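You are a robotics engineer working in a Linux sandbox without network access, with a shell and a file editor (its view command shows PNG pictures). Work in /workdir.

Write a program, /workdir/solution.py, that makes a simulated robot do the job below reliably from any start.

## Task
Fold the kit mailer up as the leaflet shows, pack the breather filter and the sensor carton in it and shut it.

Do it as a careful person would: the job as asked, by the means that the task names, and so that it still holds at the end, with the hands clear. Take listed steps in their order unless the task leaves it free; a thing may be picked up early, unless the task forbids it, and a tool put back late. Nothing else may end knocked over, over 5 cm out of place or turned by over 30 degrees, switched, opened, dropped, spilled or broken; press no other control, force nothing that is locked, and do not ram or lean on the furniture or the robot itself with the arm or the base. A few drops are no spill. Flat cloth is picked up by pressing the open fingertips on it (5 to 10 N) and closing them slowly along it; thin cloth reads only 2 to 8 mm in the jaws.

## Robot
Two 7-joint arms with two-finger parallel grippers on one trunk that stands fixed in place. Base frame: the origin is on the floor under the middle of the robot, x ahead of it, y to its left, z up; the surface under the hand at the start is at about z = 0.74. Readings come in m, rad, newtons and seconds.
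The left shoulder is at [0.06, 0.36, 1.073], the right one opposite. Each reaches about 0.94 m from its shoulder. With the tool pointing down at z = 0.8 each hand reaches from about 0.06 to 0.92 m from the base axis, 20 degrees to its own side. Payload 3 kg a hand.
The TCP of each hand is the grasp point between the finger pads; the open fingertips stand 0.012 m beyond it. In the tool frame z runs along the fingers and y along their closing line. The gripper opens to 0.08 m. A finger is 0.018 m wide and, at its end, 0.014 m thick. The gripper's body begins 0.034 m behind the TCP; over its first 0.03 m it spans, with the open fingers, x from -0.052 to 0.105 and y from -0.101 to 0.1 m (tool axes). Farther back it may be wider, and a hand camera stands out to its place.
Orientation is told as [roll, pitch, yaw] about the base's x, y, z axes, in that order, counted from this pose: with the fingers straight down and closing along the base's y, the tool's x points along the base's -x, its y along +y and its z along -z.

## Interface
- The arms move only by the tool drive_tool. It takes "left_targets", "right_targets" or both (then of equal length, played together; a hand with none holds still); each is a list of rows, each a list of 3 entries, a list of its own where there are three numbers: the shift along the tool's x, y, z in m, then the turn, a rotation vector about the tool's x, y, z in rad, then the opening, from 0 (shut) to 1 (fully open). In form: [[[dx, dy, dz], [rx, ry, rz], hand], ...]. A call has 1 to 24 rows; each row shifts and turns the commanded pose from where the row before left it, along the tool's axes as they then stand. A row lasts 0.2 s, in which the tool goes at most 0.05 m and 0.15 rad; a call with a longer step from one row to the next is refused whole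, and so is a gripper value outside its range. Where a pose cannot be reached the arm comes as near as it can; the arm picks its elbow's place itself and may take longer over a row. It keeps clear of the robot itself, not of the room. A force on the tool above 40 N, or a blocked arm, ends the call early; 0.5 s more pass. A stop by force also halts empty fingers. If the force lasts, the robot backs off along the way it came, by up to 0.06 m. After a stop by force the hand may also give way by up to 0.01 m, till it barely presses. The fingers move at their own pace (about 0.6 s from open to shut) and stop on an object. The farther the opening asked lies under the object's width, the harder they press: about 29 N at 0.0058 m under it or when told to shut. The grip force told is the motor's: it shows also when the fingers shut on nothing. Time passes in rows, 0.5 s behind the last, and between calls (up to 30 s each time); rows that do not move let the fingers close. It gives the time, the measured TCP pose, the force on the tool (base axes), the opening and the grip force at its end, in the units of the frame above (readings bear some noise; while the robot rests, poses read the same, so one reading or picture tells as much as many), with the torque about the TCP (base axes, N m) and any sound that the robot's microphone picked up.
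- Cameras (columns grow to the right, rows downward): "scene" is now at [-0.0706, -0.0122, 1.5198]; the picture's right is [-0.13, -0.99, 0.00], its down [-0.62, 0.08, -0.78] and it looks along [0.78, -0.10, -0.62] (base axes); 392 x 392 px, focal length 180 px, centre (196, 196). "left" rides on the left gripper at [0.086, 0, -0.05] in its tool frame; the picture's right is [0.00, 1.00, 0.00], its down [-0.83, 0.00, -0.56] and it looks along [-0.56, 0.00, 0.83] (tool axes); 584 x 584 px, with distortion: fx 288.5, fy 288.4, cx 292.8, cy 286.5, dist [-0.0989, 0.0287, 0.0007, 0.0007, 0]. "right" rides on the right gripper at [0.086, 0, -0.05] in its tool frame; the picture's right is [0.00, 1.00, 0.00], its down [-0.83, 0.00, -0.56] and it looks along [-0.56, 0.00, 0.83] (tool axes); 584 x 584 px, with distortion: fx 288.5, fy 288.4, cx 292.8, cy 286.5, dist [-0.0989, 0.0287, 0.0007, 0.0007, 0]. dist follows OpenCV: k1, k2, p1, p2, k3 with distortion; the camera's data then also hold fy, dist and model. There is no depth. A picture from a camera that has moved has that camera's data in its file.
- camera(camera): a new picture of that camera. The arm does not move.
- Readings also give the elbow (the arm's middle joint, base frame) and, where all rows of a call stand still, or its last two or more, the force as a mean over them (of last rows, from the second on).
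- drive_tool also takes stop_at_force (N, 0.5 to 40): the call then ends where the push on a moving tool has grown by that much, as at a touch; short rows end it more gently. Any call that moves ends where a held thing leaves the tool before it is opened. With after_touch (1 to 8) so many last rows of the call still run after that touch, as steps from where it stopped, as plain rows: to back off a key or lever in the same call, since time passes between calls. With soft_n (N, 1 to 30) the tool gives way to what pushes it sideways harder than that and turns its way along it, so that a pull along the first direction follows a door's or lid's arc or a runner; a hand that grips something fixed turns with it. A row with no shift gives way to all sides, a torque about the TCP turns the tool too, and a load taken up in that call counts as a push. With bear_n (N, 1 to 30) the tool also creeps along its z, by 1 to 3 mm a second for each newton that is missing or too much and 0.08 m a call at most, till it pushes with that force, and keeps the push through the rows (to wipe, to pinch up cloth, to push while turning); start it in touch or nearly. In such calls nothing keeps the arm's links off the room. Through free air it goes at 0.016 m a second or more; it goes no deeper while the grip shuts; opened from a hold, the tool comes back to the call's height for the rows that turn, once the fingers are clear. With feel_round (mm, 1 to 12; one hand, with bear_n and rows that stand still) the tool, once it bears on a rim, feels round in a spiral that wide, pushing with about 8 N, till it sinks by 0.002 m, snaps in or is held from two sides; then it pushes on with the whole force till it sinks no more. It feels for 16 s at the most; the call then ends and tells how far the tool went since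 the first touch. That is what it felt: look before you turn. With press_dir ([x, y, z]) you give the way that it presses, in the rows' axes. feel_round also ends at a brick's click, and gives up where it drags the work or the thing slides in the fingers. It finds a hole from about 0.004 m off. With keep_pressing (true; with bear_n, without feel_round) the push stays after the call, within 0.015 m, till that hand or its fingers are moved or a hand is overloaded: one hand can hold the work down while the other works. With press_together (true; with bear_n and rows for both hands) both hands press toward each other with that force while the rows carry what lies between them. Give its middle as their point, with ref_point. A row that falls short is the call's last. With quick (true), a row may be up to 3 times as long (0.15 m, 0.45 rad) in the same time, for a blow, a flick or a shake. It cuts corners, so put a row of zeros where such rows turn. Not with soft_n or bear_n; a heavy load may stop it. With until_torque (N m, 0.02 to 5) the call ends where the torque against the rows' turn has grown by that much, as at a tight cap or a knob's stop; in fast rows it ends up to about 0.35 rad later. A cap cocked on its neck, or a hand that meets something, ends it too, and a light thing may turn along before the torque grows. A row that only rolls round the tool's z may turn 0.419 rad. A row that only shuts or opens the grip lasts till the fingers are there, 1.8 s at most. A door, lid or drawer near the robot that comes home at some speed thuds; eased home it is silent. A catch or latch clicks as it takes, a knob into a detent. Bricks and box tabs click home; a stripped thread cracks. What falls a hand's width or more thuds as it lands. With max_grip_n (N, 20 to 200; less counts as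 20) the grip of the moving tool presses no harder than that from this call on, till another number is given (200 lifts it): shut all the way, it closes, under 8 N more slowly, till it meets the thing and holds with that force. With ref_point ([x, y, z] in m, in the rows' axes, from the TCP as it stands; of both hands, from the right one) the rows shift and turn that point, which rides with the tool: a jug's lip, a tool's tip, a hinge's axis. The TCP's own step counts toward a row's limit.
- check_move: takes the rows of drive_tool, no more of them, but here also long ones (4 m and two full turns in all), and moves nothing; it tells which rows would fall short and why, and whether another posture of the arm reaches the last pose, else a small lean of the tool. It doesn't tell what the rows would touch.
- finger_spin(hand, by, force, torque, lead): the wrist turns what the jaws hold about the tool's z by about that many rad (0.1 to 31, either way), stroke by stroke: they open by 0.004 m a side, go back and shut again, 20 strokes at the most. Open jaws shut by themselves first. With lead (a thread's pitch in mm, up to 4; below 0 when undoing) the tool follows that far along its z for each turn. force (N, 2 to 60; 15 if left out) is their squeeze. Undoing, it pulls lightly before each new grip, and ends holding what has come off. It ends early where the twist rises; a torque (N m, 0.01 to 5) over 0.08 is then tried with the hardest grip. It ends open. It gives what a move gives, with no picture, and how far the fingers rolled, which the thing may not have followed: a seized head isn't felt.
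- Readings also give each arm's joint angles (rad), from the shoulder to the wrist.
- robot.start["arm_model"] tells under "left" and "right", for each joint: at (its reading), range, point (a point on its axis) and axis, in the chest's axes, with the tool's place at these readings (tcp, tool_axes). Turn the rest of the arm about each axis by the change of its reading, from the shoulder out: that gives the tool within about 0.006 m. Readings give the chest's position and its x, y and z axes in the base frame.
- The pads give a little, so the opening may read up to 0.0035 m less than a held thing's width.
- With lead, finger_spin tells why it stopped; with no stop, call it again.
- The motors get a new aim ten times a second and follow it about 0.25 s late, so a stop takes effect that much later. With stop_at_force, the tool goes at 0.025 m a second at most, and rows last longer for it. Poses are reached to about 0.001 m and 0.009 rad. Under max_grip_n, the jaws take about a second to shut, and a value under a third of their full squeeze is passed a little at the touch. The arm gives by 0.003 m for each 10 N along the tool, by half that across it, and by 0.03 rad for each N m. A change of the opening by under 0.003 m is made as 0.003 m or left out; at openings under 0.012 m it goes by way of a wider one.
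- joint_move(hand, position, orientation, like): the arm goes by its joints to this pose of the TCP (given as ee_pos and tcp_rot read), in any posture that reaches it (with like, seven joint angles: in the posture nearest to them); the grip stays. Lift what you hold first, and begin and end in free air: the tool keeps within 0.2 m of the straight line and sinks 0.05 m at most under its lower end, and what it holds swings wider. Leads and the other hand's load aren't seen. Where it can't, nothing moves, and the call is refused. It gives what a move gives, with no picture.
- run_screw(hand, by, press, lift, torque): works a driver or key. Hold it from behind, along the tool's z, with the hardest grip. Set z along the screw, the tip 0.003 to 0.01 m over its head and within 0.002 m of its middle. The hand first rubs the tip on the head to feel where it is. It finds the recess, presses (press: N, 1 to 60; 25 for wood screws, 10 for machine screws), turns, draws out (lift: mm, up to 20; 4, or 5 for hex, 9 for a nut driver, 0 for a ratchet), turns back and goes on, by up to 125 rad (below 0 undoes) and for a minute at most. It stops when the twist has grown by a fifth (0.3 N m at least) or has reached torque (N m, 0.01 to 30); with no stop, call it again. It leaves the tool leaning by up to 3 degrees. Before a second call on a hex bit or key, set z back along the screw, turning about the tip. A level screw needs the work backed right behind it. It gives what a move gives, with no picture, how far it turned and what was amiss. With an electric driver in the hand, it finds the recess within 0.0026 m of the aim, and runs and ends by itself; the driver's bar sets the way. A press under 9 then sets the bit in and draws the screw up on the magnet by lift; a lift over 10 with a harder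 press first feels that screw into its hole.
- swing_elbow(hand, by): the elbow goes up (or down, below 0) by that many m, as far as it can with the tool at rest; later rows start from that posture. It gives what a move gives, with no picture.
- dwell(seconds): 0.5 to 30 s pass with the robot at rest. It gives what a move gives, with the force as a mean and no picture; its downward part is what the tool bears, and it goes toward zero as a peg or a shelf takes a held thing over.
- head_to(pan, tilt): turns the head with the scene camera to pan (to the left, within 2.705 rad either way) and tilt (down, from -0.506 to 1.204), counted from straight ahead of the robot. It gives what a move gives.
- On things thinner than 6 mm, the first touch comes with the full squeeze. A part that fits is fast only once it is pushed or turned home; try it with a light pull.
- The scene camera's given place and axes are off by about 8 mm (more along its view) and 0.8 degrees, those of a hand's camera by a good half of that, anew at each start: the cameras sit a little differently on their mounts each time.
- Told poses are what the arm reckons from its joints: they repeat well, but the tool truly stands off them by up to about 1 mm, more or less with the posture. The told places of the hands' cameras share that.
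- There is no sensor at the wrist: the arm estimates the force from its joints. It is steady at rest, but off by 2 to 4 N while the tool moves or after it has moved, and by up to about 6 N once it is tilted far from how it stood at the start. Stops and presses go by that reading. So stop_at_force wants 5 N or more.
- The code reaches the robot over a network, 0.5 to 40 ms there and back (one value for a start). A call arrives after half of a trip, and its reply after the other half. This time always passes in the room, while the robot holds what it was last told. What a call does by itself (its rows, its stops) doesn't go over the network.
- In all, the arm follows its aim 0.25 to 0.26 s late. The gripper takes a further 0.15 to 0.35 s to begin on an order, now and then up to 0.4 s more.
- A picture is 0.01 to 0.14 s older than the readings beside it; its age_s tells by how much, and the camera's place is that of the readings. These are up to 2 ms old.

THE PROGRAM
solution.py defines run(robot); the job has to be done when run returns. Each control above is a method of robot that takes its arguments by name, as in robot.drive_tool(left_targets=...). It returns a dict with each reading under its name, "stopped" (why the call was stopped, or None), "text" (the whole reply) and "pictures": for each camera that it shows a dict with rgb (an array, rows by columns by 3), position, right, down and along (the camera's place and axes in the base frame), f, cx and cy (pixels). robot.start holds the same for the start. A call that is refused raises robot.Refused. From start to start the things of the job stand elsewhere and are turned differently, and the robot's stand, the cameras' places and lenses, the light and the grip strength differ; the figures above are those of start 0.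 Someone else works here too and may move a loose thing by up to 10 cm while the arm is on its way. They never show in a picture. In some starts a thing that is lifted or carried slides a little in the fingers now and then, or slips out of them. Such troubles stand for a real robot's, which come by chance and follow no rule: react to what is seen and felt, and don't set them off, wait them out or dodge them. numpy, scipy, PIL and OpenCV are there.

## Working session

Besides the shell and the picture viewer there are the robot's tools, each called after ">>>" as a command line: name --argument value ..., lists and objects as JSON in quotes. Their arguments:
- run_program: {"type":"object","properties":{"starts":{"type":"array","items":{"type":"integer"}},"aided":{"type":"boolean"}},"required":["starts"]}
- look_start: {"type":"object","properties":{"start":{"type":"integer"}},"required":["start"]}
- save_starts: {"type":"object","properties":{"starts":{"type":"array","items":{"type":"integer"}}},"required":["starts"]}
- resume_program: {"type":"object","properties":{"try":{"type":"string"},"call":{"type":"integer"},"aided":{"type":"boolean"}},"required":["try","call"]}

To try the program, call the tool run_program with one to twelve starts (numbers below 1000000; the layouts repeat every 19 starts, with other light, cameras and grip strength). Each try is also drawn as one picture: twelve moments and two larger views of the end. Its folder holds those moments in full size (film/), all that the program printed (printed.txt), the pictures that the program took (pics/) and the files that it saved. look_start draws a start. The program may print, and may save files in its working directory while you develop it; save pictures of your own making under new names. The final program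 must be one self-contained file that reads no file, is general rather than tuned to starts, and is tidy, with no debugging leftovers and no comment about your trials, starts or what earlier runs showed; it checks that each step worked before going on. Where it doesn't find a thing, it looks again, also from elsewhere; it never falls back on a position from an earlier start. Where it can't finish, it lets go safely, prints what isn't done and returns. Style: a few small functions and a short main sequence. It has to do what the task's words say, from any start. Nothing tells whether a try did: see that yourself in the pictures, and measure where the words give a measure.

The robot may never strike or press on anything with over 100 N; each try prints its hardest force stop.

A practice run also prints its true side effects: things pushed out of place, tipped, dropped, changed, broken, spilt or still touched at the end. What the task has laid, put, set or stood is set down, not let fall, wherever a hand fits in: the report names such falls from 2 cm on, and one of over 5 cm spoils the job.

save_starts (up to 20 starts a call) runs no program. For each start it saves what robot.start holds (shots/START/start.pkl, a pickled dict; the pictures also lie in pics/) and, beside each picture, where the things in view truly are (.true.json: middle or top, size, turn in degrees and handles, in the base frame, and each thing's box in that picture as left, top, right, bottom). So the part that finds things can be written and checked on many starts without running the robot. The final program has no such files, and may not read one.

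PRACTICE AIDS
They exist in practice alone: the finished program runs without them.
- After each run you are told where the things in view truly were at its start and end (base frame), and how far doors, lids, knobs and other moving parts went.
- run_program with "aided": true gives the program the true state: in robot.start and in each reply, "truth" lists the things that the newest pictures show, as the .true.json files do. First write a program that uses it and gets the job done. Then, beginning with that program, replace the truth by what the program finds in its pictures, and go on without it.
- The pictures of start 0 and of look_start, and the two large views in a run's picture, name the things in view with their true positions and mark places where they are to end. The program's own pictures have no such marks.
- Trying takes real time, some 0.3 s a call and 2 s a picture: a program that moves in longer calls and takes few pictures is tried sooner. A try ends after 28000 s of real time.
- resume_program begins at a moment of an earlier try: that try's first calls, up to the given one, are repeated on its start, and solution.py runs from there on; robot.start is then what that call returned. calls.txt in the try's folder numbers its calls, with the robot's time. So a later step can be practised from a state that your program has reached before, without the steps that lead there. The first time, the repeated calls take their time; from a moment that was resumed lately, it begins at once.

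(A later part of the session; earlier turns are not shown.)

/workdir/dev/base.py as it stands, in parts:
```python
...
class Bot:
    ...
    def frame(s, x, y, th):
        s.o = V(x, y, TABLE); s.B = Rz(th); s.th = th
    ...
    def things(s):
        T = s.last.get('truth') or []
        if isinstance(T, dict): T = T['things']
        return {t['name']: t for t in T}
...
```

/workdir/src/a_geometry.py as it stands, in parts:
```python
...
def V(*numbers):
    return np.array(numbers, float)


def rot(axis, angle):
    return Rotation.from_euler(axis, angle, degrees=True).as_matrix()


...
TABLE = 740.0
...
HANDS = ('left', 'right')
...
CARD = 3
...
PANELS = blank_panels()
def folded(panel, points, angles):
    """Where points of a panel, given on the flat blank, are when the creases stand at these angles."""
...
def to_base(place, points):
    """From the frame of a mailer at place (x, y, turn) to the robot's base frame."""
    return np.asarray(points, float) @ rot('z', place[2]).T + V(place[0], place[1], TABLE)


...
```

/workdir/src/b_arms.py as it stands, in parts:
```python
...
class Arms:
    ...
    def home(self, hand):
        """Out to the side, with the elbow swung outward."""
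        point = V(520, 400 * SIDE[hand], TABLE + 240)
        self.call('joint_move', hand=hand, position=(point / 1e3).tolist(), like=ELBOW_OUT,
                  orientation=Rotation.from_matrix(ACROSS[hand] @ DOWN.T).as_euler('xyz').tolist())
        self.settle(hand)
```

>>> run_program --starts '[7,10,13,21]' --aided true

```text
start 7: the program ran to its end; ended at 15 s after 10 calls; force stops 0; side effects: none; picture: runs/064_start7/film.png
truly, at the start (base frame, m): kit mailer middle [0.393, 0.014, 0.741], turned -118.0 degrees; breather filter middle [0.605, 0.224, 0.76], turned -116.0 degrees; kit mailer inside top [0.396, 0.012, 0.743], turned -118.0 degrees; sensor carton middle [0.591, -0.316, 0.754], turned -40.0 degrees; kit mailer tuck flap middle [0.645, -0.123, 0.741], turned to -0.0 degrees (shut 90.0, open 0.0); kit mailer right lid wing middle [0.508, -0.185, 0.741], turned to 0.0 degrees (shut 90.0, open 0.0); kit mailer left inner wall middle [0.492, 0.198, 0.741], turned to 0.0 degrees (shut 90.0, open 0.0); kit mailer left wall top middle [0.476, 0.168, 0.741], turned to 0.0 degrees (shut 90.0, open 0.0); kit mailer lid middle [0.564, -0.079, 0.741], turned to -0.0 degrees (shut 90.0, open 0.0); kit mailer left outer wall middle [0.459, 0.137, 0.741], turned to 0.0 degrees (shut 90.0, open 0.0); kit mailer left back ear middle [0.542, 0.087, 0.741], turned to 0.0 degrees (shut 90.0, open 0.0); kit mailer left front ear middle [0.372, 0.179, 0.741], turned to -0.0 degrees (shut 90.0, open 0.0); kit mailer right back ear middle [0.413, -0.151, 0.741], turned to 0.0 degrees (shut 90.0, open 0.0); kit mailer back wall middle [0.479, -0.033, 0.741], turned to -0.0 degrees (shut 90.0, open 0.0); kit mailer left lid wing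 middle [0.622, 0.027, 0.741], turned to 0.0 degrees (shut 90.0, open 0.0); leaflet middle [0.844, 0.006, 0.873], turned -89.0 degrees
truly, at the end (base frame, m): kit mailer middle [0.393, 0.014, 0.741], turned -118.0 degrees; breather filter middle [0.605, 0.224, 0.76], turned -116.0 degrees; kit mailer inside top [0.396, 0.012, 0.743], turned -118.0 degrees; sensor carton middle [0.591, -0.316, 0.754], turned -40.0 degrees; kit mailer right back ear middle [0.413, -0.151, 0.741], turned to 0.0 degrees (shut 90.0, open 0.0); kit mailer left outer wall middle [0.459, 0.137, 0.741], turned to 0.0 degrees (shut 90.0, open 0.0); kit mailer left wall top middle [0.476, 0.168, 0.741], turned to 0.0 degrees (shut 90.0, open 0.0); kit mailer left front ear middle [0.372, 0.179, 0.741], turned to -0.0 degrees (shut 90.0, open 0.0); kit mailer left inner wall middle [0.492, 0.198, 0.741], turned to 0.0 degrees (shut 90.0, open 0.0); kit mailer right lid wing middle [0.508, -0.185, 0.741], turned to 0.0 degrees (shut 90.0, open 0.0); kit mailer right outer wall middle [0.326, -0.109, 0.741], turned to 0.0 degrees (shut 90.0, open 0.0); kit mailer right wall top middle [0.309, -0.14, 0.741], turned to 0.0 degrees (shut 90.0, open 0.0); kit mailer left back ear middle [0.542, 0.087, 0.741], turned to 0.0 degrees (shut 90.0, open 0.0); kit mailer back wall middle [0.479, -0.033, 0.741], turned to -0.0 degrees (shut 90.0, open 0.0); kit mailer right inner wall middle [0.293, -0.17, 0.741], turned to 0.0 degrees (shut 90.0, open 0.0); kit mailer lid middle [0.564, -0.079, 0.741], turned to -0.0 degrees (shut 90.0, open 0.0)
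truly, parts that move: kit mailer tuck flap turns from 90 (shut) to 0 (open) degrees: -0 at the start, -0 to -0 on the way, -0 at the end; kit mailer right lid wing turns from 90 (shut) to 0 (open) degrees: 0 at the start, 0 to 0 on the way, 0 at the end; kit mailer left inner wall turns from 90 (shut) to 0 (open) degrees: 0 at the start, 0 to 0 on the way, 0 at the end; kit mailer left wall top turns from 90 (shut) to 0 (open) degrees: 0 at the start, 0 to 0 on the way, 0 at the end; kit mailer lid turns from 90 (shut) to 0 (open) degrees: -0 at the start, -0 to -0 on the way, -0 at the end; kit mailer left outer wall turns from 90 (shut) to 0 (open) degrees: 0 at the start, 0 to 0 on the way, 0 at the end; kit mailer left back ear turns from 90 (shut) to 0 (open) degrees: 0 at the start, 0 to 0 on the way, 0 at the end; kit mailer left front ear turns from 90 (shut) to 0 (open) degrees: -0 at the start, -0 to -0 on the way, -0 at the end
taken

start 10: the program ran to its end; ended at 15 s after 10 calls; force stops 0; side effects: none; picture: runs/064_start10/film.png
truly, at the start (base frame, m): kit mailer middle [0.532, 0.044, 0.741], turned 91.0 degrees; breather filter middle [0.748, 0.299, 0.76], turned -73.0 degrees; kit mailer inside top [0.528, 0.044, 0.743], turned 91.0 degrees; sensor carton middle [0.458, -0.287, 0.754], turned 132.0 degrees; kit mailer right inner wall middle [0.53, 0.253, 0.741], turned to 0.0 degrees (shut 90.0, open 0.0); kit mailer right wall top middle [0.531, 0.219, 0.741], turned to 0.0 degrees (shut 90.0, open 0.0); kit mailer right outer wall middle [0.531, 0.184, 0.741], turned to 0.0 degrees (shut 90.0, open 0.0); kit mailer right front ear middle [0.628, 0.179, 0.741], turned to -0.0 degrees (shut 90.0, open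 0.0); kit mailer left inner wall middle [0.534, -0.165, 0.741], turned to 0.0 degrees (shut 90.0, open 0.0); kit mailer right back ear middle [0.434, 0.178, 0.741], turned to 0.0 degrees (shut 90.0, open 0.0); kit mailer left wall top middle [0.534, -0.131, 0.741], turned to 0.0 degrees (shut 90.0, open 0.0); kit mailer left outer wall middle [0.534, -0.096, 0.741], turned to 0.0 degrees (shut 90.0, open 0.0); kit mailer left front ear middle [0.63, -0.09, 0.741], turned to -0.0 degrees (shut 90.0, open 0.0); kit mailer left back ear middle [0.437, -0.092, 0.741], turned to 0.0 degrees (shut 90.0, open 0.0); kit mailer right lid wing middle [0.335, 0.162, 0.741], turned to 0.0 degrees (shut 90.0, open 0.0); kit mailer front wall middle [0.63, 0.045, 0.741], turned to 0.0 degrees (shut 90.0, open 0.0)
truly, at the end (base frame, m): kit mailer middle [0.532, 0.044, 0.741], turned 91.0 degrees; breather filter middle [0.748, 0.299, 0.76], turned -73.0 degrees; kit mailer inside top [0.528, 0.044, 0.743], turned 91.0 degrees; sensor carton middle [0.458, -0.287, 0.754], turned 132.0 degrees; kit mailer right back ear middle [0.434, 0.178, 0.741], turned to 0.0 degrees (shut 90.0, open 0.0); kit mailer left back ear middle [0.437, -0.092, 0.741], turned to 0.0 degrees (shut 90.0, open 0.0); kit mailer right lid wing middle [0.335, 0.162, 0.741], turned to 0.0 degrees (shut 90.0, open 0.0); kit mailer right outer wall middle [0.531, 0.184, 0.741], turned to 0.0 degrees (shut 90.0, open 0.0); kit mailer left inner wall middle [0.534, -0.165, 0.741], turned to 0.0 degrees (shut 90.0, open 0.0); kit mailer left wall top middle [0.534, -0.131, 0.741], turned to 0.0 degrees (shut 90.0, open 0.0); kit mailer right wall top middle [0.531, 0.219, 0.741], turned to 0.0 degrees (shut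 90.0, open 0.0); kit mailer back wall middle [0.434, 0.043, 0.741], turned to -0.0 degrees (shut 90.0, open 0.0); kit mailer left outer wall middle [0.534, -0.096, 0.741], turned to 0.0 degrees (shut 90.0, open 0.0); kit mailer left lid wing middle [0.337, -0.079, 0.741], turned to 0.0 degrees (shut 90.0, open 0.0); kit mailer right inner wall middle [0.53, 0.253, 0.741], turned to 0.0 degrees (shut 90.0, open 0.0); kit mailer lid middle [0.338, 0.042, 0.741], turned to -0.0 degrees (shut 90.0, open 0.0)
truly, parts that move: kit mailer right inner wall turns from 90 (shut) to 0 (open) degrees: 0 at the start, 0 to 0 on the way, 0 at the end; kit mailer right wall top turns from 90 (shut) to 0 (open) degrees: 0 at the start, 0 to 0 on the way, 0 at the end; kit mailer right outer wall turns from 90 (shut) to 0 (open) degrees: 0 at the start, 0 to 0 on the way, 0 at the end; kit mailer right front ear turns from 90 (shut) to 0 (open) degrees: -0 at the start, -0 to -0 on the way, -0 at the end; kit mailer left inner wall turns from 90 (shut) to 0 (open) degrees: 0 at the start, 0 to 0 on the way, 0 at the end; kit mailer right back ear turns from 90 (shut) to 0 (open) degrees: 0 at the start, 0 to 0 on the way, 0 at the end; kit mailer left wall top turns from 90 (shut) to 0 (open) degrees: 0 at the start, 0 to 0 on the way, 0 at the end; kit mailer left outer wall turns from 90 (shut) to 0 (open) degrees: 0 at the start, 0 to 0 on the way, 0 at the end
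taken

start 13: the program ran to its end; ended at 13 s after 10 calls; force stops 0; side effects: none; picture: runs/064_start13/film.png
truly, at the start (base frame, m): kit mailer middle [0.535, 0.051, 0.741], turned -60.0 degrees; breather filter middle [0.862, 0.405, 0.76], turned -38.0 degrees; kit mailer inside top [0.539, 0.053, 0.743], turned -60.0 degrees; sensor carton middle [0.811, -0.165, 0.754], turned -27.0 degrees
truly, at the end (base frame, m): kit mailer middle [0.535, 0.051, 0.741], turned -60.0 degrees; breather filter middle [0.862, 0.405, 0.76], turned -38.0 degrees; kit mailer inside top [0.539, 0.053, 0.743], turned -60.0 degrees; sensor carton middle [0.811, -0.165, 0.754], turned -27.0 degrees; kit mailer left outer wall middle [0.465, 0.172, 0.741], turned to 0.0 degrees (shut 90.0, open 0.0); kit mailer left wall top middle [0.447, 0.202, 0.741], turned to 0.0 degrees (shut 90.0, open 0.0); kit mailer left front ear middle [0.384, 0.119, 0.741], turned to -0.0 degrees (shut 90.0, open 0.0); kit mailer left inner wall middle [0.43, 0.231, 0.741], turned to 0.0 degrees (shut 90.0, open 0.0); kit mailer right front ear middle [0.519, -0.115, 0.741], turned to -0.0 degrees (shut 90.0, open 0.0); kit mailer left back ear middle [0.551, 0.216, 0.741], turned to 0.0 degrees (shut 90.0, open 0.0); kit mailer front wall middle [0.451, 0.001, 0.741], turned to 0.0 degrees (shut 90.0, open 0.0); kit mailer right outer wall middle [0.605, -0.071, 0.741], turned to 0.0 degrees (shut 90.0, open 0.0); kit mailer back wall middle [0.62, 0.1, 0.741], turned to -0.0 degrees (shut 90.0, open 0.0); kit mailer right wall top middle [0.623, -0.101, 0.741], turned to 0.0 degrees (shut 90.0, open 0.0); kit mailer right inner wall middle [0.64, -0.13, 0.741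], turned to 0.0 degrees (shut 90.0, open 0.0); kit mailer left lid wing middle [0.644, 0.253, 0.741], turned to 0.0 degrees (shut 90.0, open 0.0)
truly, parts that move: kit mailer left back ear turns from 90 (shut) to 0 (open) degrees: 0 at the start, 0 to 0 on the way, 0 at the end; kit mailer left inner wall turns from 90 (shut) to 0 (open) degrees: 0 at the start, 0 to 0 on the way, 0 at the end; kit mailer left lid wing turns from 90 (shut) to 0 (open) degrees: 0 at the start, 0 to 0 on the way, 0 at the end; kit mailer left outer wall turns from 90 (shut) to 0 (open) degrees: 0 at the start, 0 to 0 on the way, 0 at the end; kit mailer lid turns from 90 (shut) to 0 (open) degrees: -0 at the start, -0 to -0 on the way, -0 at the end; kit mailer left front ear turns from 90 (shut) to 0 (open) degrees: -0 at the start, -0 to -0 on the way, -0 at the end; kit mailer back wall turns from 90 (shut) to 0 (open) degrees: -0 at the start, -0 to -0 on the way, -0 at the end; kit mailer tuck flap turns from 90 (shut) to 0 (open) degrees: -0 at the start, -0 to -0 on the way, -0 at the end
taken

start 21: the program ran to its end; ended at 14 s after 10 calls; force stops 0; side effects: none; picture: runs/064_start21/film.png
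truly, at the start (base frame, m): kit mailer middle [0.422, -0.05, 0.741], turned -69.0 degrees; breather filter middle [0.649, 0.281, 0.76], turned 39.0 degrees; kit mailer inside top [0.426, -0.049, 0.743], turned -69.0 degrees; sensor carton middle [0.664, -0.278, 0.754], turned 23.0 degrees; kit mailer right inner wall middle [0.496, -0.246, 0.741], turned to 0.0 degrees (shut 90.0, open 0.0); kit mailer right back ear middle [0.56, -0.142, 0.741], turned to 0.0 degrees (shut 90.0, open 0.0); kit mailer right wall top middle [0.484, -0.214, 0.741], turned to 0.0 degrees (shut 90.0, open 0.0); kit mailer right outer wall middle [0.472, -0.181, 0.741], turned to 0.0 degrees (shut 90.0, open 0.0); kit mailer right lid wing middle [0.648, -0.094, 0.741], turned to 0.0 degrees (shut 90.0, open 0.0); kit mailer left lid wing middle [0.563, 0.132, 0.741], turned to 0.0 degrees (shut 90.0, open 0.0); kit mailer right front ear middle [0.379, -0.211, 0.741], turned to -0.0 degrees (shut 90.0, open 0.0); kit mailer left back ear middle [0.465, 0.11, 0.741], turned to 0.0 degrees (shut 90.0, open 0.0); kit mailer back wall middle [0.514, -0.016, 0.741], turned to -0.0 degrees (shut 90.0, open 0.0); kit mailer tuck flap middle [0.691, 0.051, 0.741], turned to -0.0 degrees (shut 90.0, open 0.0); kit mailer lid middle [0.604, 0.018, 0.741], turned to 0.0 degrees (shut 90.0, open 0.0); leaflet middle [0.891, -0.064, 0.873], turned -83.0 degrees
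truly, at the end (base frame, m): kit mailer middle [0.422, -0.05, 0.741], turned -69.0 degrees; breather filter middle [0.649, 0.281, 0.76], turned 39.0 degrees; kit mailer inside top [0.426, -0.049, 0.743], turned -69.0 degrees; sensor carton middle [0.664, -0.278, 0.754], turned 23.0 degrees; kit mailer right outer wall middle [0.472, -0.181, 0.741], turned to 0.0 degrees (shut 90.0, open 0.0); kit mailer left back ear middle [0.465, 0.11, 0.741], turned to 0.0 degrees (shut 90.0, open 0.0); kit mailer right front ear middle [0.379, -0.211, 0.741], turned to -0.0 degrees (shut 90.0, open 0.0); kit mailer right wall top middle [0.484, -0.214, 0.741], turned to 0.0 degrees (shut 90.0, open 0.0); kit mailer left inner wall middle [0.348, 0.145, 0.741], turned to 0.0 degrees (shut 90.0, open 0.0); kit mailer left wall top middle [0.36, 0.113, 0.741], turned to 0.0 degrees (shut 90.0, open 0.0); kit mailer left outer wall middle [0.373, 0.08, 0.741], turned to 0.0 degrees (shut 90.0, open 0.0); kit mailer right inner wall middle [0.496, -0.246, 0.741], turned to 0.0 degrees (shut 90.0, open 0.0); kit mailer front wall middle [0.331, -0.085, 0.741], turned to 0.0 degrees (shut 90.0, open 0.0); kit mailer left lid wing middle [0.563, 0.132, 0.741], turned to 0.0 degrees (shut 90.0, open 0.0); kit mailer right back ear middle [0.56, -0.142, 0.741], turned to 0.0 degrees (shut 90.0, open 0.0); kit mailer back wall middle [0.514, -0.016, 0.741], turned to -0.0 degrees (shut 90.0, open 0.0)
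truly, parts that move: kit mailer right inner wall turns from 90 (shut) to 0 (open) degrees: 0 at the start, 0 to 0 on the way, 0 at the end; kit mailer right back ear turns from 90 (shut) to 0 (open) degrees: 0 at the start, 0 to 0 on the way, 0 at the end; kit mailer right wall top turns from 90 (shut) to 0 (open) degrees: 0 at the start, 0 to 0 on the way, 0 at the end; kit mailer right outer wall turns from 90 (shut) to 0 (open) degrees: 0 at the start, 0 to 0 on the way, 0 at the end; kit mailer right lid wing turns from 90 (shut) to 0 (open) degrees: 0 at the start, 0 to 0 on the way, 0 at the end; kit mailer left lid wing turns from 90 (shut) to 0 (open) degrees: 0 at the start, 0 to 0 on the way, 0 at the end; kit mailer right front ear turns from 90 (shut) to 0 (open) degrees: -0 at the start, -0 to -0 on the way, -0 at the end; kit mailer left back ear turns from 90 (shut) to 0 (open) degrees: 0 at the start, 0 to 0 on the way, 0 at the end
taken
```

```bash
cd /workdir; ls -d runs/* | tail -4; D=$(ls -d runs/* | tail -1); ls $D $D/pics; cat $D/calls.txt; tail -30 $D/printed.txt | cut -c1-200
```

```text
runs/064_start10
runs/064_start13
runs/064_start21
runs/064_start7
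runs/064_start7:
calls.txt
film
film.png
pics
printed.txt
solution.py
survey.pkl

runs/064_start7/pics:
000_left.json
000_left.png
000_right.json
000_right.png
000_scene.json
000_scene.png
005_scene.json
005_scene.png
007_left.json
007_left.png
008_right.json
008_right.png
011_left.json
011_left.png
012_right.json
012_right.png
1 3.9 s joint_move
2 7.8 s joint_move
3 8.9 s head_to
4 8.9 s camera
5 11.4 s drive_tool
6 11.4 s camera
7 11.5 s camera
8 15.2 s drive_tool
9 15.2 s camera
10 15.3 s camera
taken
```

```bash
cd /workdir; python3 - <<'EOF'
import pickle,numpy as np,cv2
rows=[]
for n in (7,10):
    S=pickle.load(open(f'runs/064_start{n}/survey.pkl','rb'))
    rows.append(np.hstack([cv2.resize(p['rgb'][...,::-1],(350,350),interpolation=cv2.INTER_AREA) for c,p,t in S]))
cv2.imwrite('/tmp/a.png',np.vstack(rows))
EOF
```

```text
(no output)
```

View /tmp/a.png

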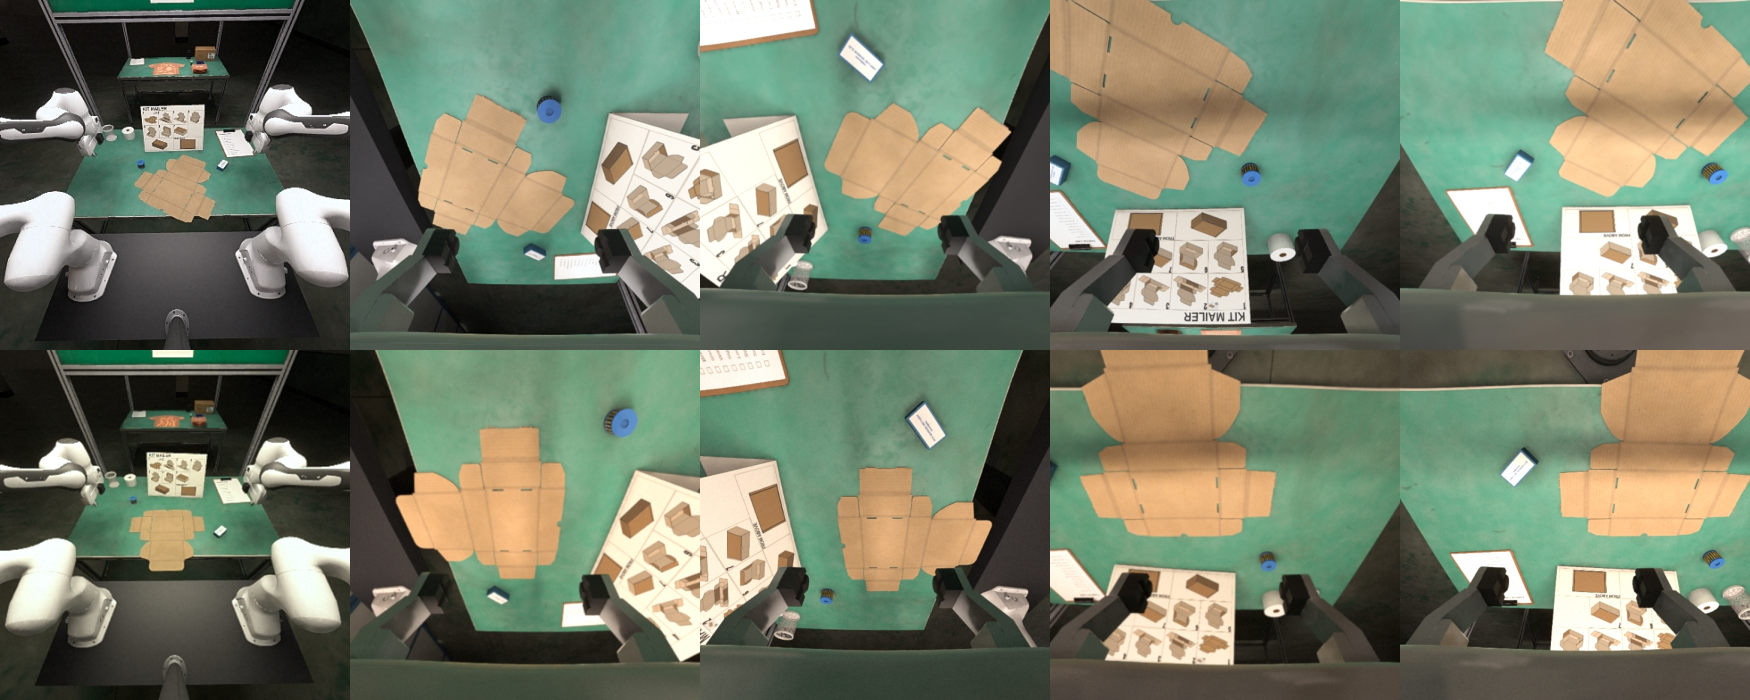

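```bash
cd /workdir; python3 - <<'EOF'
import pickle,numpy as np,cv2,glob
import matplotlib
EOF
python3 - <<'EOF'
import pickle,numpy as np,cv2,glob
def hist(rgb):
    c=np.log(cv2.GaussianBlur(rgb.astype('f4'),(0,0),1)+6); a=c[...,0]-c[...,1]; b=c[...,2]-c[...,1]
    H=np.histogram2d(b.ravel(),a.ravel(),bins=140,range=[[-1.4,1.4],[-1.4,1.4]])[0]
    im=cv2.applyColorMap((np.log1p(H)*28).clip(0,255).astype('u1'),cv2.COLORMAP_INFERNO); im=cv2.resize(im,(280,280),interpolation=0)
    for k in range(40,280,50): cv2.line(im,(k,0),(k,280),(90,90,90) if k!=140 else (255,255,255)); cv2.line(im,(0,k),(280,k),(90,90,90) if k!=140 else (255,255,255))
    return im
L=[]
for n,c in ((2,'left'),(7,'right'),(8,'left'),(33,'right'),(2,'scene'),(7,'scene')):
    L.append(pickle.load(open(f'/workdir/shots/{n}/start.pkl','rb'))['pictures'][c]['rgb'])
F=sorted(glob.glob('/workdir/runs/0[45]*/pics/*_left.png')+glob.glob('/workdir/runs/0[456]*/pics/*_right.png'))
F=[f for f in F if '000_' not in f]; print(len(F))
F=F[::max(1,len(F)//4)][:4]+['/workdir/runs/060_start0/pics/335_scene.png',sorted(glob.glob('/workdir/runs/062_start0/pics/*scene.png'))[-1]]; print(F)
M=[cv2.imread(f)[...,::-1] for f in F]
r=lambda x:cv2.resize(x[...,::-1],(280,280),interpolation=cv2.INTER_AREA)
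cv2.imwrite('/tmp/a.png',np.vstack([np.hstack([hist(x) for x in L]),np.hstack([r(x) for x in M]),np.hstack([hist(x) for x in M])]))
EOF
```

```text
30
['/workdir/runs/041_start0/pics/163_left.png', '/workdir/runs/046_start0/pics/148_left.png', '/workdir/runs/050_start0/pics/174_left.png', '/workdir/runs/057_start0/pics/269_right.png', '/workdir/runs/060_start0/pics/335_scene.png', '/workdir/runs/062_start0/pics/356_scene.png']Traceback (most recent call last):
  File "<stdin>", line 2, in <module>
ModuleNotFoundError: No module named 'matplotlib'
```

View /tmp/a.png

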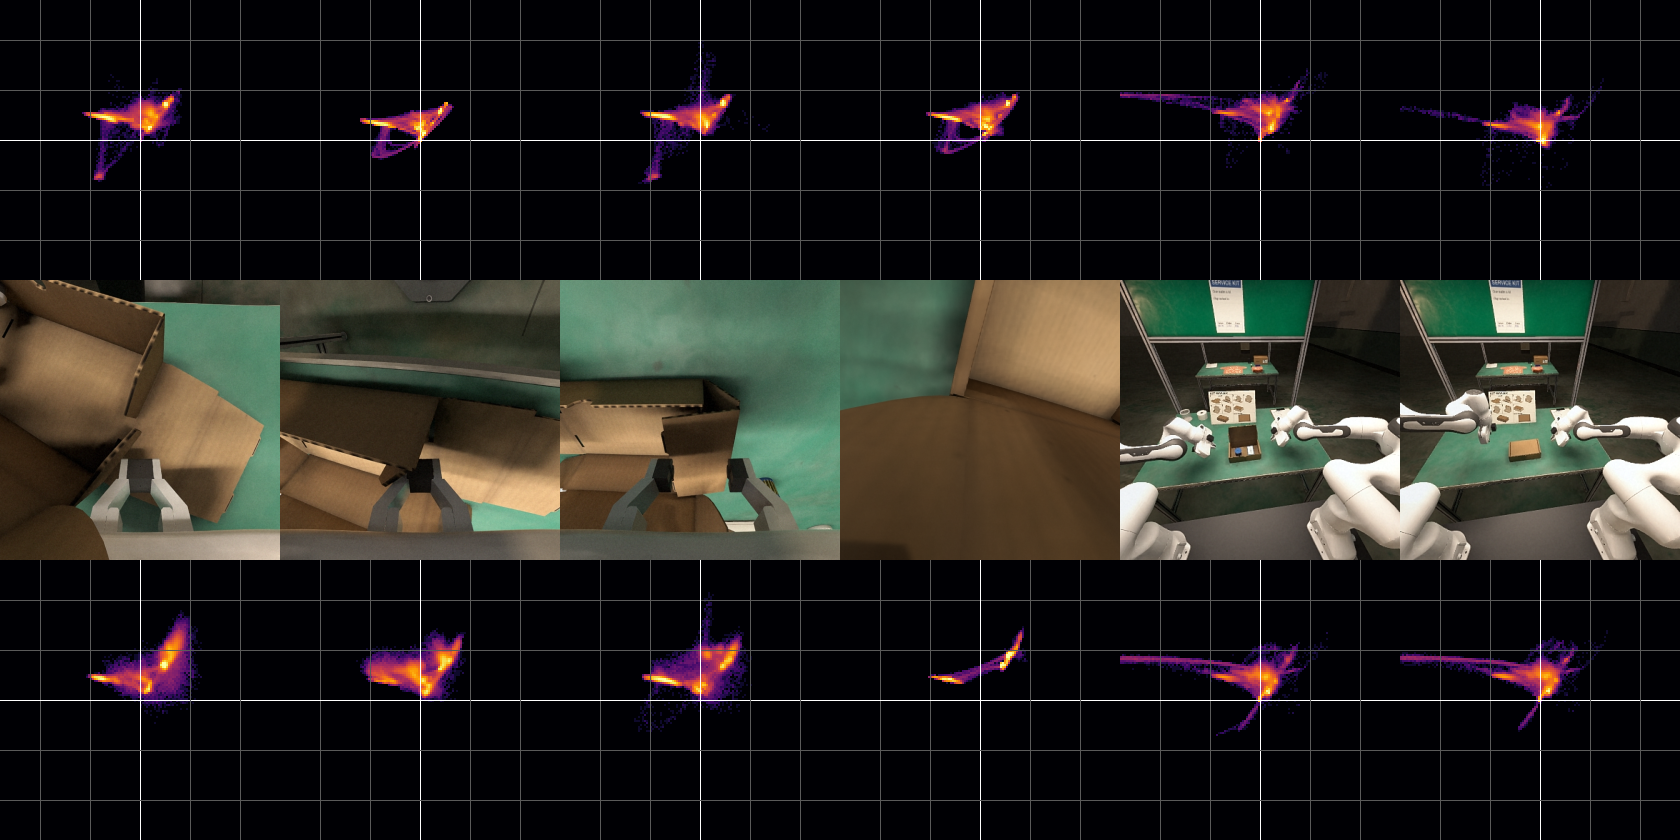

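```bash
cd /workdir; python3 - <<'EOF'
import pickle,numpy as np,cv2,json
out=[]
for n,c,name in ((2,'left','breather filter'),(8,'left','breather filter'),(21,'left','breather filter'),(7,'right','sensor carton'),(33,'right','sensor carton'),(2,'right','sensor carton'),(2,'scene','sensor carton'),(2,'scene','breather filter')):
    p=pickle.load(open(f'shots/{n}/start.pkl','rb'))['pictures'][c]['rgb']
    b=[t for t in json.load(open(f'shots/{n}/pics/000_{c}.true.json'))['things'] if t['name']==name][0]['box']
    x,y=(b[0]+b[2])//2,(b[1]+b[3])//2; r=55 if c!='scene' else 14
    im=p[max(0,y-r):y+r,max(0,x-r):x+r]
    cc=np.log(cv2.GaussianBlur(im.astype('f4'),(0,0),.7)+6); bb=cc[...,2]-cc[...,1]; w=cc[...,0]-cc[...,2]
    m=np.dstack([(bb>0.0)&(w<-0.15),(cc[...,0]-cc[...,1]<-.1)&(bb<0),(w>.38)]).astype('u1')*255
    out.append(np.vstack([cv2.resize(im[...,::-1],(210,210),interpolation=cv2.INTER_CUBIC),cv2.resize(m,(210,210),interpolation=0)]))
cv2.imwrite('/tmp/a.png',np.hstack(out))
EOF
```

```text
(no output)
```

View /tmp/a.png

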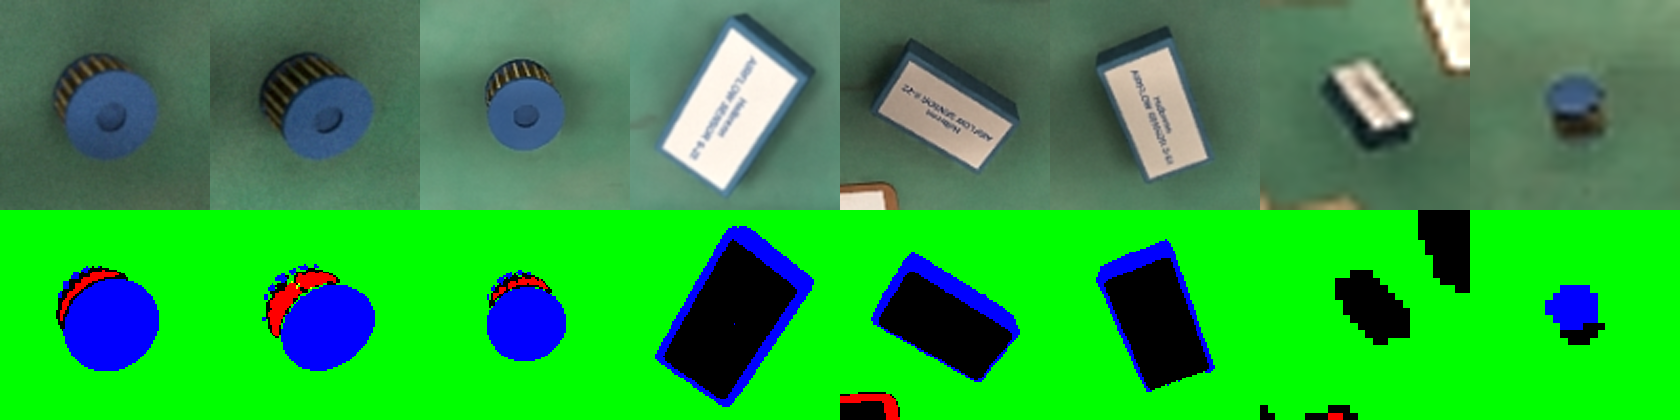

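```bash
cd /workdir; cat > src/c_eyes.py <<'EOF'

# ---------------------------------------------------------------- pictures

class View:
    """A picture, its camera, and its pixels sorted by colour."""

    def __init__(self, camera, picture):
        self.camera = camera
        self.position = V(*picture['position']) * 1e3
        self.axes = np.array([picture['right'], picture['down'], picture['along']]).T
        self.focal = V(picture['f'], picture.get('fy', picture['f']))
        self.centre = V(picture['cx'], picture['cy']) - 0.5
        self.distortion = picture.get('dist', np.zeros(5))
        red, green, blue = np.log(cv2.GaussianBlur(picture['rgb'].astype('f4'), (0, 0), 0.7) + 6).transpose(2, 0, 1)
        self.warmth = red - green
        self.card = (red - blue > 0.36) & (self.warmth > -0.05)
        self.table = (self.warmth < -0.08) & (blue < green)
        self.blue = (blue > green) & (blue - red > 0.2)

    def project(self, points, mount):
        """Pixels of points in the base frame; mount says how the camera sits off its told place and axes."""
        local = ((points - self.position) @ self.axes - mount[:3]) @ Rotation.from_rotvec(np.radians(mount[3:])).as_matrix()
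        x, y = np.moveaxis(np.clip(local[..., :2] / np.maximum(local[..., 2:], 1), -3, 3), -1, 0)
        k1, k2, p1, p2, _ = self.distortion
        r = x * x + y * y
        bulge = 1 + k1 * r + k2 * r * r
        return np.stack([x * bulge + 2 * p1 * x * y + p2 * (r + 2 * x * x),
                         y * bulge + 2 * p2 * x * y + p1 * (r + 2 * y * y)], -1) * self.focal + self.centre


def sample(image, pixels):
    pixels = pixels.astype('f4')
    return cv2.remap(image.astype('f4'), pixels[..., 0], pixels[..., 1], cv2.INTER_LINEAR)


def rim(outline):
    """Points along a panel's outline on both its faces, and the outline's direction at each."""
    points, ways = [], []
    for a, b in zip(np.array(outline, float), np.roll(outline, -1, 0)):
        length = np.linalg.norm(b - a)
        count = max(1, round(length / 7))
        points += [a + (b - a) * (k + 0.5) / count for k in range(count)]
        ways += [V(*(b - a) / length, 0)] * count
    return np.array([[(x, y, z) for x, y in points] for z in (0, CARD)]), np.array(ways)


RIMS = {name: rim(panel[3]) for name, panel in PANELS.items()}
CORNERS = {name: np.array([(x, y, z) for x, y in panel[3] for z in (0, CARD)]) for name, panel in PANELS.items()}
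PLACE = ('x', 'y', 'turn')


class Mailer(dict):
    """What is known of the mailer: its place, the angles of its creases, and how the cameras sit."""

    def place(self):
        return V(*(self[key] for key in PLACE))

    def mount(self, camera):
        return V(*(self.get((camera, k), 0) for k in range(6)))

    def pixels(self, view, panel, points):
        return view.project(to_base(self.place(), folded(panel, points, self)), self.mount(view.camera))

    def silhouette(self, view):
        mask = np.zeros(view.card.shape, np.uint8)
        for panel in PANELS:
            pixels = self.pixels(view, panel, np.vstack([CORNERS[panel], *RIMS[panel][0]]))
            cv2.fillConvexPoly(mask, cv2.convexHull((pixels * 16).round().astype('i4')), 1, shift=4)
        return mask

    def edges(self, view, reach):
        """The outline's points that stand against the table, each with the pixel where the card ends."""
        mask, found = self.silhouette(view), []
        offsets = np.arange(-reach - 3, reach + 3.1, 0.5)
        for panel, (faces, ways) in RIMS.items():
            pixels = self.pixels(view, panel, faces)
            normals = (self.pixels(view, panel, faces[0] + ways) - pixels[0]) @ [[0, 1], [-1, 0]]
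            normals /= np.linalg.norm(normals, axis=1, keepdims=True) + 1e-9
            normals *= np.sign(((pixels.mean(0) - pixels.mean((0, 1))) * normals).sum(1))[:, None]
            outer = (pixels * normals).sum(2).argmax(0), np.arange(len(ways))
            lines = pixels[outer][:, None] + offsets[:, None] * normals[:, None]
            drop = -np.diff(sample(view.warmth, lines))
            ends = (sample(view.card, lines)[:, :-11] > 0.5) & (sample(view.table, lines)[:, 11:] > 0.5)
            score = drop[:, 5:-5] * ends
            best = score.argmax(1) + 5
            free = (sample(mask, lines)[:, offsets >= 2] < 0.5).all(1)
            for k in np.flatnonzero(free & (score.max(1) > 0.015)):
                near = slice(best[k] - 3, best[k] + 4)
                offset = np.average(offsets[near] + 0.25, weights=np.maximum(drop[k, near], 0))
                found.append((panel, faces[outer][k], normals[k], pixels[outer][k] + offset * normals[k]))
        groups = {panel: [edge[1:] for edge in found if edge[0] == panel] for panel in PANELS}
        return [(view, panel, *map(np.array, zip(*group))) for panel, group in groups.items() if group]

    def fit(self, views, spreads, reaches=(14, 7, 4, 3)):
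        """Refine the figures named in spreads on the outline; returns how many of its points then agree."""
        keys, prior = list(spreads), V(*(self.get(key, 0) for key in spreads))

        def misfit(values):
            self.update(zip(keys, values))
            gaps = [((self.pixels(view, panel, points) - seen) * normals).sum(1) for view, panel, points, normals, seen in edges]
            return np.concatenate(gaps + [(values - prior) / V(*spreads.values())])

        values = prior
        for reach in reaches:
            edges = [edge for view in views for edge in self.edges(view, reach if view.camera != 'scene' else max(2, reach // 3))]
            values = least_squares(misfit, values + 1e-3, loss='cauchy', f_scale=reach / 5, x_scale=V(*spreads.values()), max_nfev=12).x
            gaps = misfit(values)[:-len(keys)]
        return int((np.abs(gaps) < 1).sum())

    def overlap(self, views):
        """How much card, less table, the silhouette covers."""
        return sum(int(view.card[mask].sum()) - int(view.table[mask].sum())
                   for view in views for mask in [self.silhouette(view) > 0])

    def scan(self, views, key, values):
        """Set one figure to that of these values which suits the pictures best."""
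        self[key] = max(values, key=lambda value: Mailer({**self, key: value}).overlap(views))

    def from_above(self, view, colour, height, grid):
        """A colour class of the picture, laid on the plane at that height; grid holds x and y in the base frame."""
        return sample(colour, view.project(np.dstack([*grid, np.full(grid[0].shape, TABLE + height)]), self.mount(view.camera)))


def find_blank(mailer, view):
    """Lay the flat blank's shape, turned all ways, over the card that the scene camera sees."""
    cell = 4
    grid = np.mgrid[-150:1250:cell, -750:750:cell]
    card = mailer.from_above(view, view.card, CARD, grid)
    best = (-np.inf,)
    for turn in range(-120, 240, 3):
        shape = np.zeros((171, 171), np.uint8)
        for panel in PANELS:
            outline = (CORNERS[panel] @ rot('z', turn).T)[::2, 1::-1] / cell + 85
            cv2.fillPoly(shape, [(outline * 16).astype('i4')], 1, shift=4)
        margin = cv2.dilate(shape, np.ones((11, 11))) - shape
        _, score, _, (column, row) = cv2.minMaxLoc(cv2.matchTemplate(card, (shape - 1.0 * margin).astype('f4'), cv2.TM_CCORR))
        best = max(best, (score / shape.sum(), *grid[:, row + 85, column + 85], turn))
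    mailer.update(zip(PLACE, best[1:]))
    return best[0] > 0.6


def near_edge(mailer, view):
    """The x of the table's near edge."""
    grid = np.mgrid[100:600:1, -450:450:10]
    green = mailer.from_above(view, view.table, 0, grid) > 0.5
    starts = cv2.erode(green.astype('u1'), np.ones((40, 1)), anchor=(0, 0), borderValue=0).argmax(0)
    return 100 + np.percentile(starts[starts > 0], 25)

EOF
cat > dev/tv.py <<'EOF'
import pickle,time,sys,json
exec(''.join(open(f'/workdir/src/{n}.py').read() for n in ('a_geometry','b_arms','c_eyes')))
np.set_printoptions(suppress=True,precision=1)
def true_place(things):
    if isinstance(things,dict): things=things['things']
    T={t['name']:t for t in things}; m=T['kit mailer']; th=m['yaw']+90; L=[((0,0),m['centre'][:2])]
    for n,t in T.items():
        k={'left outer wall':(0,108.2),'right outer wall':(0,-108.2),'back wall':(66.4,0),'front wall':(-66.4,0)}.get(n[11:])
        if k: L.append((k,t['pivot'][:2]))
    A=np.array([a for a,_ in L],float); W=np.array([w for _,w in L])*1e3
    if len(L)>2:
        a=A-A.mean(0); w=W-W.mean(0); th=np.degrees(np.arctan2((a[:,0]*w[:,1]-a[:,1]*w[:,0]).sum(),(a*w).sum()))
    return V(*(W.mean(0)-rot('z',th)[:2,:2]@A.mean(0)),th)
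def dplace(a,b): d=a-b; d[2]=(d[2]+180)%360-180; return d
if __name__=='__main__':
  for n in (7,10,13,21):
    S=pickle.load(open(f'/workdir/runs/064_start{n}/survey.pkl','rb')); views=[View(c,p) for c,p,t in S]
    tr=true_place(sum((t['things'] if isinstance(t,dict) else t for _,_,t in S),[]))
    m=Mailer(); t=time.time(); ok=find_blank(m,views[0]); print(n,ok,dplace(m.place(),tr),round(time.time()-t,1),end=' ')
    m.fit(views,dict(x=20,y=20,turn=5),(24,12)); print(dplace(m.place(),tr),end=' ')
    sp=dict(x=20,y=20,turn=5); sp.update({(c,k):(6 if k<3 else .6) for c in ('scene',)+HANDS for k in range(6)})
    k=m.fit(views,sp); print(k,dplace(m.place(),tr),round(time.time()-t,1),'edge',near_edge(m,views[0]))
    print('   ',*[m.mount(c) for c in ('scene',)+HANDS])
    for v in views:
        q=Mailer(m); k=q.fit([v],dict(x=20,y=20,turn=5),(4,3)); print('   ',v.camera,k,dplace(q.place(),tr),end='')
    print(); pickle.dump(dict(m),open(f'/tmp/m{n}.pkl','wb'))
EOF
python3 dev/tv.py
```

```text
7 True [-18.7  -3.9   1.5] 0.2 [-0.  -1.6  0.2] 879 [ 0.5 -0.1  0.1] 3.5 edge 173.0
    [-0.2 -1.1 15.9  0.2  0.1  0.8] [-1.9 -1.8  7.  -0.1 -0.4  0.3] [ 5.9  4.1 -7.4 -0.2 -0.8 -0.4]
    scene 195 [ 0.5 -0.4  0.1]    left 182 [0.2 0.3 0.1]    right 173 [-1.  -1.9 -0. ]    left 167 [0.8 0.  0.1]    right 184 [ 0.6 -0.2  0. ]
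10 True [-14.2   2.4  -0.5] 0.2 [-0.7 -2.5 -0. ] 847 [0.5 0.1 0. ] 2.7 edge 179.0
    [ 2.  -4.6 22.7  0.1  0.2  0.4] [ 5.9 -0.4  2.2 -0.1 -0.3 -0.4] [ 6.1  5.2 -3.5  0.3 -0.3 -0.4]
    scene 208 [ 0.5 -0.1  0.1]    left 160 [0.1 0.8 0.2]    right 157 [-0.  -0.5  0. ]    left 173 [1.  0.6 0.1]    right 162 [ 0.9 -0.5 -0.1]
13 True [ 10.6 -12.6  -0.2] 0.2 [-2.6 -1.9  0.2] 1050 [-0.8 -1.3  0.3] 3.7 edge 355.0
    [ 0.1  9.6 25.1 -0.  -0.7  0. ] [-0.9  0.5  0.9 -0.1  0.3  0.1] [-0.5  0.6 10.6 -0.5  0.4  0.1]
    scene 221 [-0.9 -1.3  0.2]    left 215 [-1.6 -0.1  0. ]    right 223 [-1.  -1.8  0.3]    left 205 [-0.5 -1.   0.2]    right 205 [-0.4 -1.7  0.3]
21 True [8.  0.4 0.4] 0.2 [ 1.1 -2.2  0.4] 876 [-0.6  1.3 -0.2] 2.8 edge 304.0
    [-1.2  3.3 22.5 -0.5  0.  -0.1] [ 3.2 -1.5  9.6  0.  -0.   0.7] [ 4.3  0.5 -4.2  0.2 -0.2  0.5]
    scene 186 [-0.5  1.5 -0.2]    left 195 [-0.4  1.2 -0.2]    right 172 [-0.6  1.3 -0.1]    left 141 [-0.6  1.1 -0.1]    right 168 [-0.8  1.6 -0.3]
```

```bash
cd /workdir; cat > /tmp/t.py <<'EOF'
exec(open('/workdir/dev/tv.py').read().split("if __name__")[0])
X,Y=np.mgrid[330:-145:-1/3,255:-30:-1/3]; acc=np.zeros(X.shape+(3,)); wt=np.zeros(X.shape)
for n in (7,10,13,21):
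    S=pickle.load(open(f'/workdir/runs/064_start{n}/survey.pkl','rb')); m=Mailer(pickle.load(open(f'/tmp/m{n}.pkl','rb')))
    for c,p,t in S[1:]:
        v=View(c,p)
        for s in (1,-1):
            W=to_base(m.place(),np.dstack([X,s*Y,0*X+2])); px=v.project(W,m.mount(c)); im=sample(p['rgb'],px)
            ok=sample(cv2.dilate((v.card|v.table).astype('u1'),np.ones((3,3))),px)*(np.linalg.norm(W-v.position,axis=2)<500)
            acc+=im*ok[...,None]; wt+=ok
im=(acc/np.maximum(wt,1e-3)[...,None]).astype('u1')[...,::-1].copy()
for name,(par,_,_,o) in PANELS.items():
    P=np.array([((255-y)*3,(330-x)*3) for x,y in o]); cv2.polylines(im,[(P*16).astype('i4')],True,(0,0,255),1,cv2.LINE_AA,4)
for x in range(-140,330,20): cv2.putText(im,str(x),(0,(330-x)*3+4),0,.4,(0,255,255)); cv2.line(im,(35,(330-x)*3),(45,(330-x)*3),(0,255,255))
for y in range(0,250,20): cv2.putText(im,str(y),((255-y)*3-10,12),0,.4,(0,255,255)); cv2.line(im,((255-y)*3,15),((255-y)*3,25),(0,255,255))
cv2.imwrite('/tmp/a.png',im)
EOF
python3 /tmp/t.py
```

```text
(no output)
```

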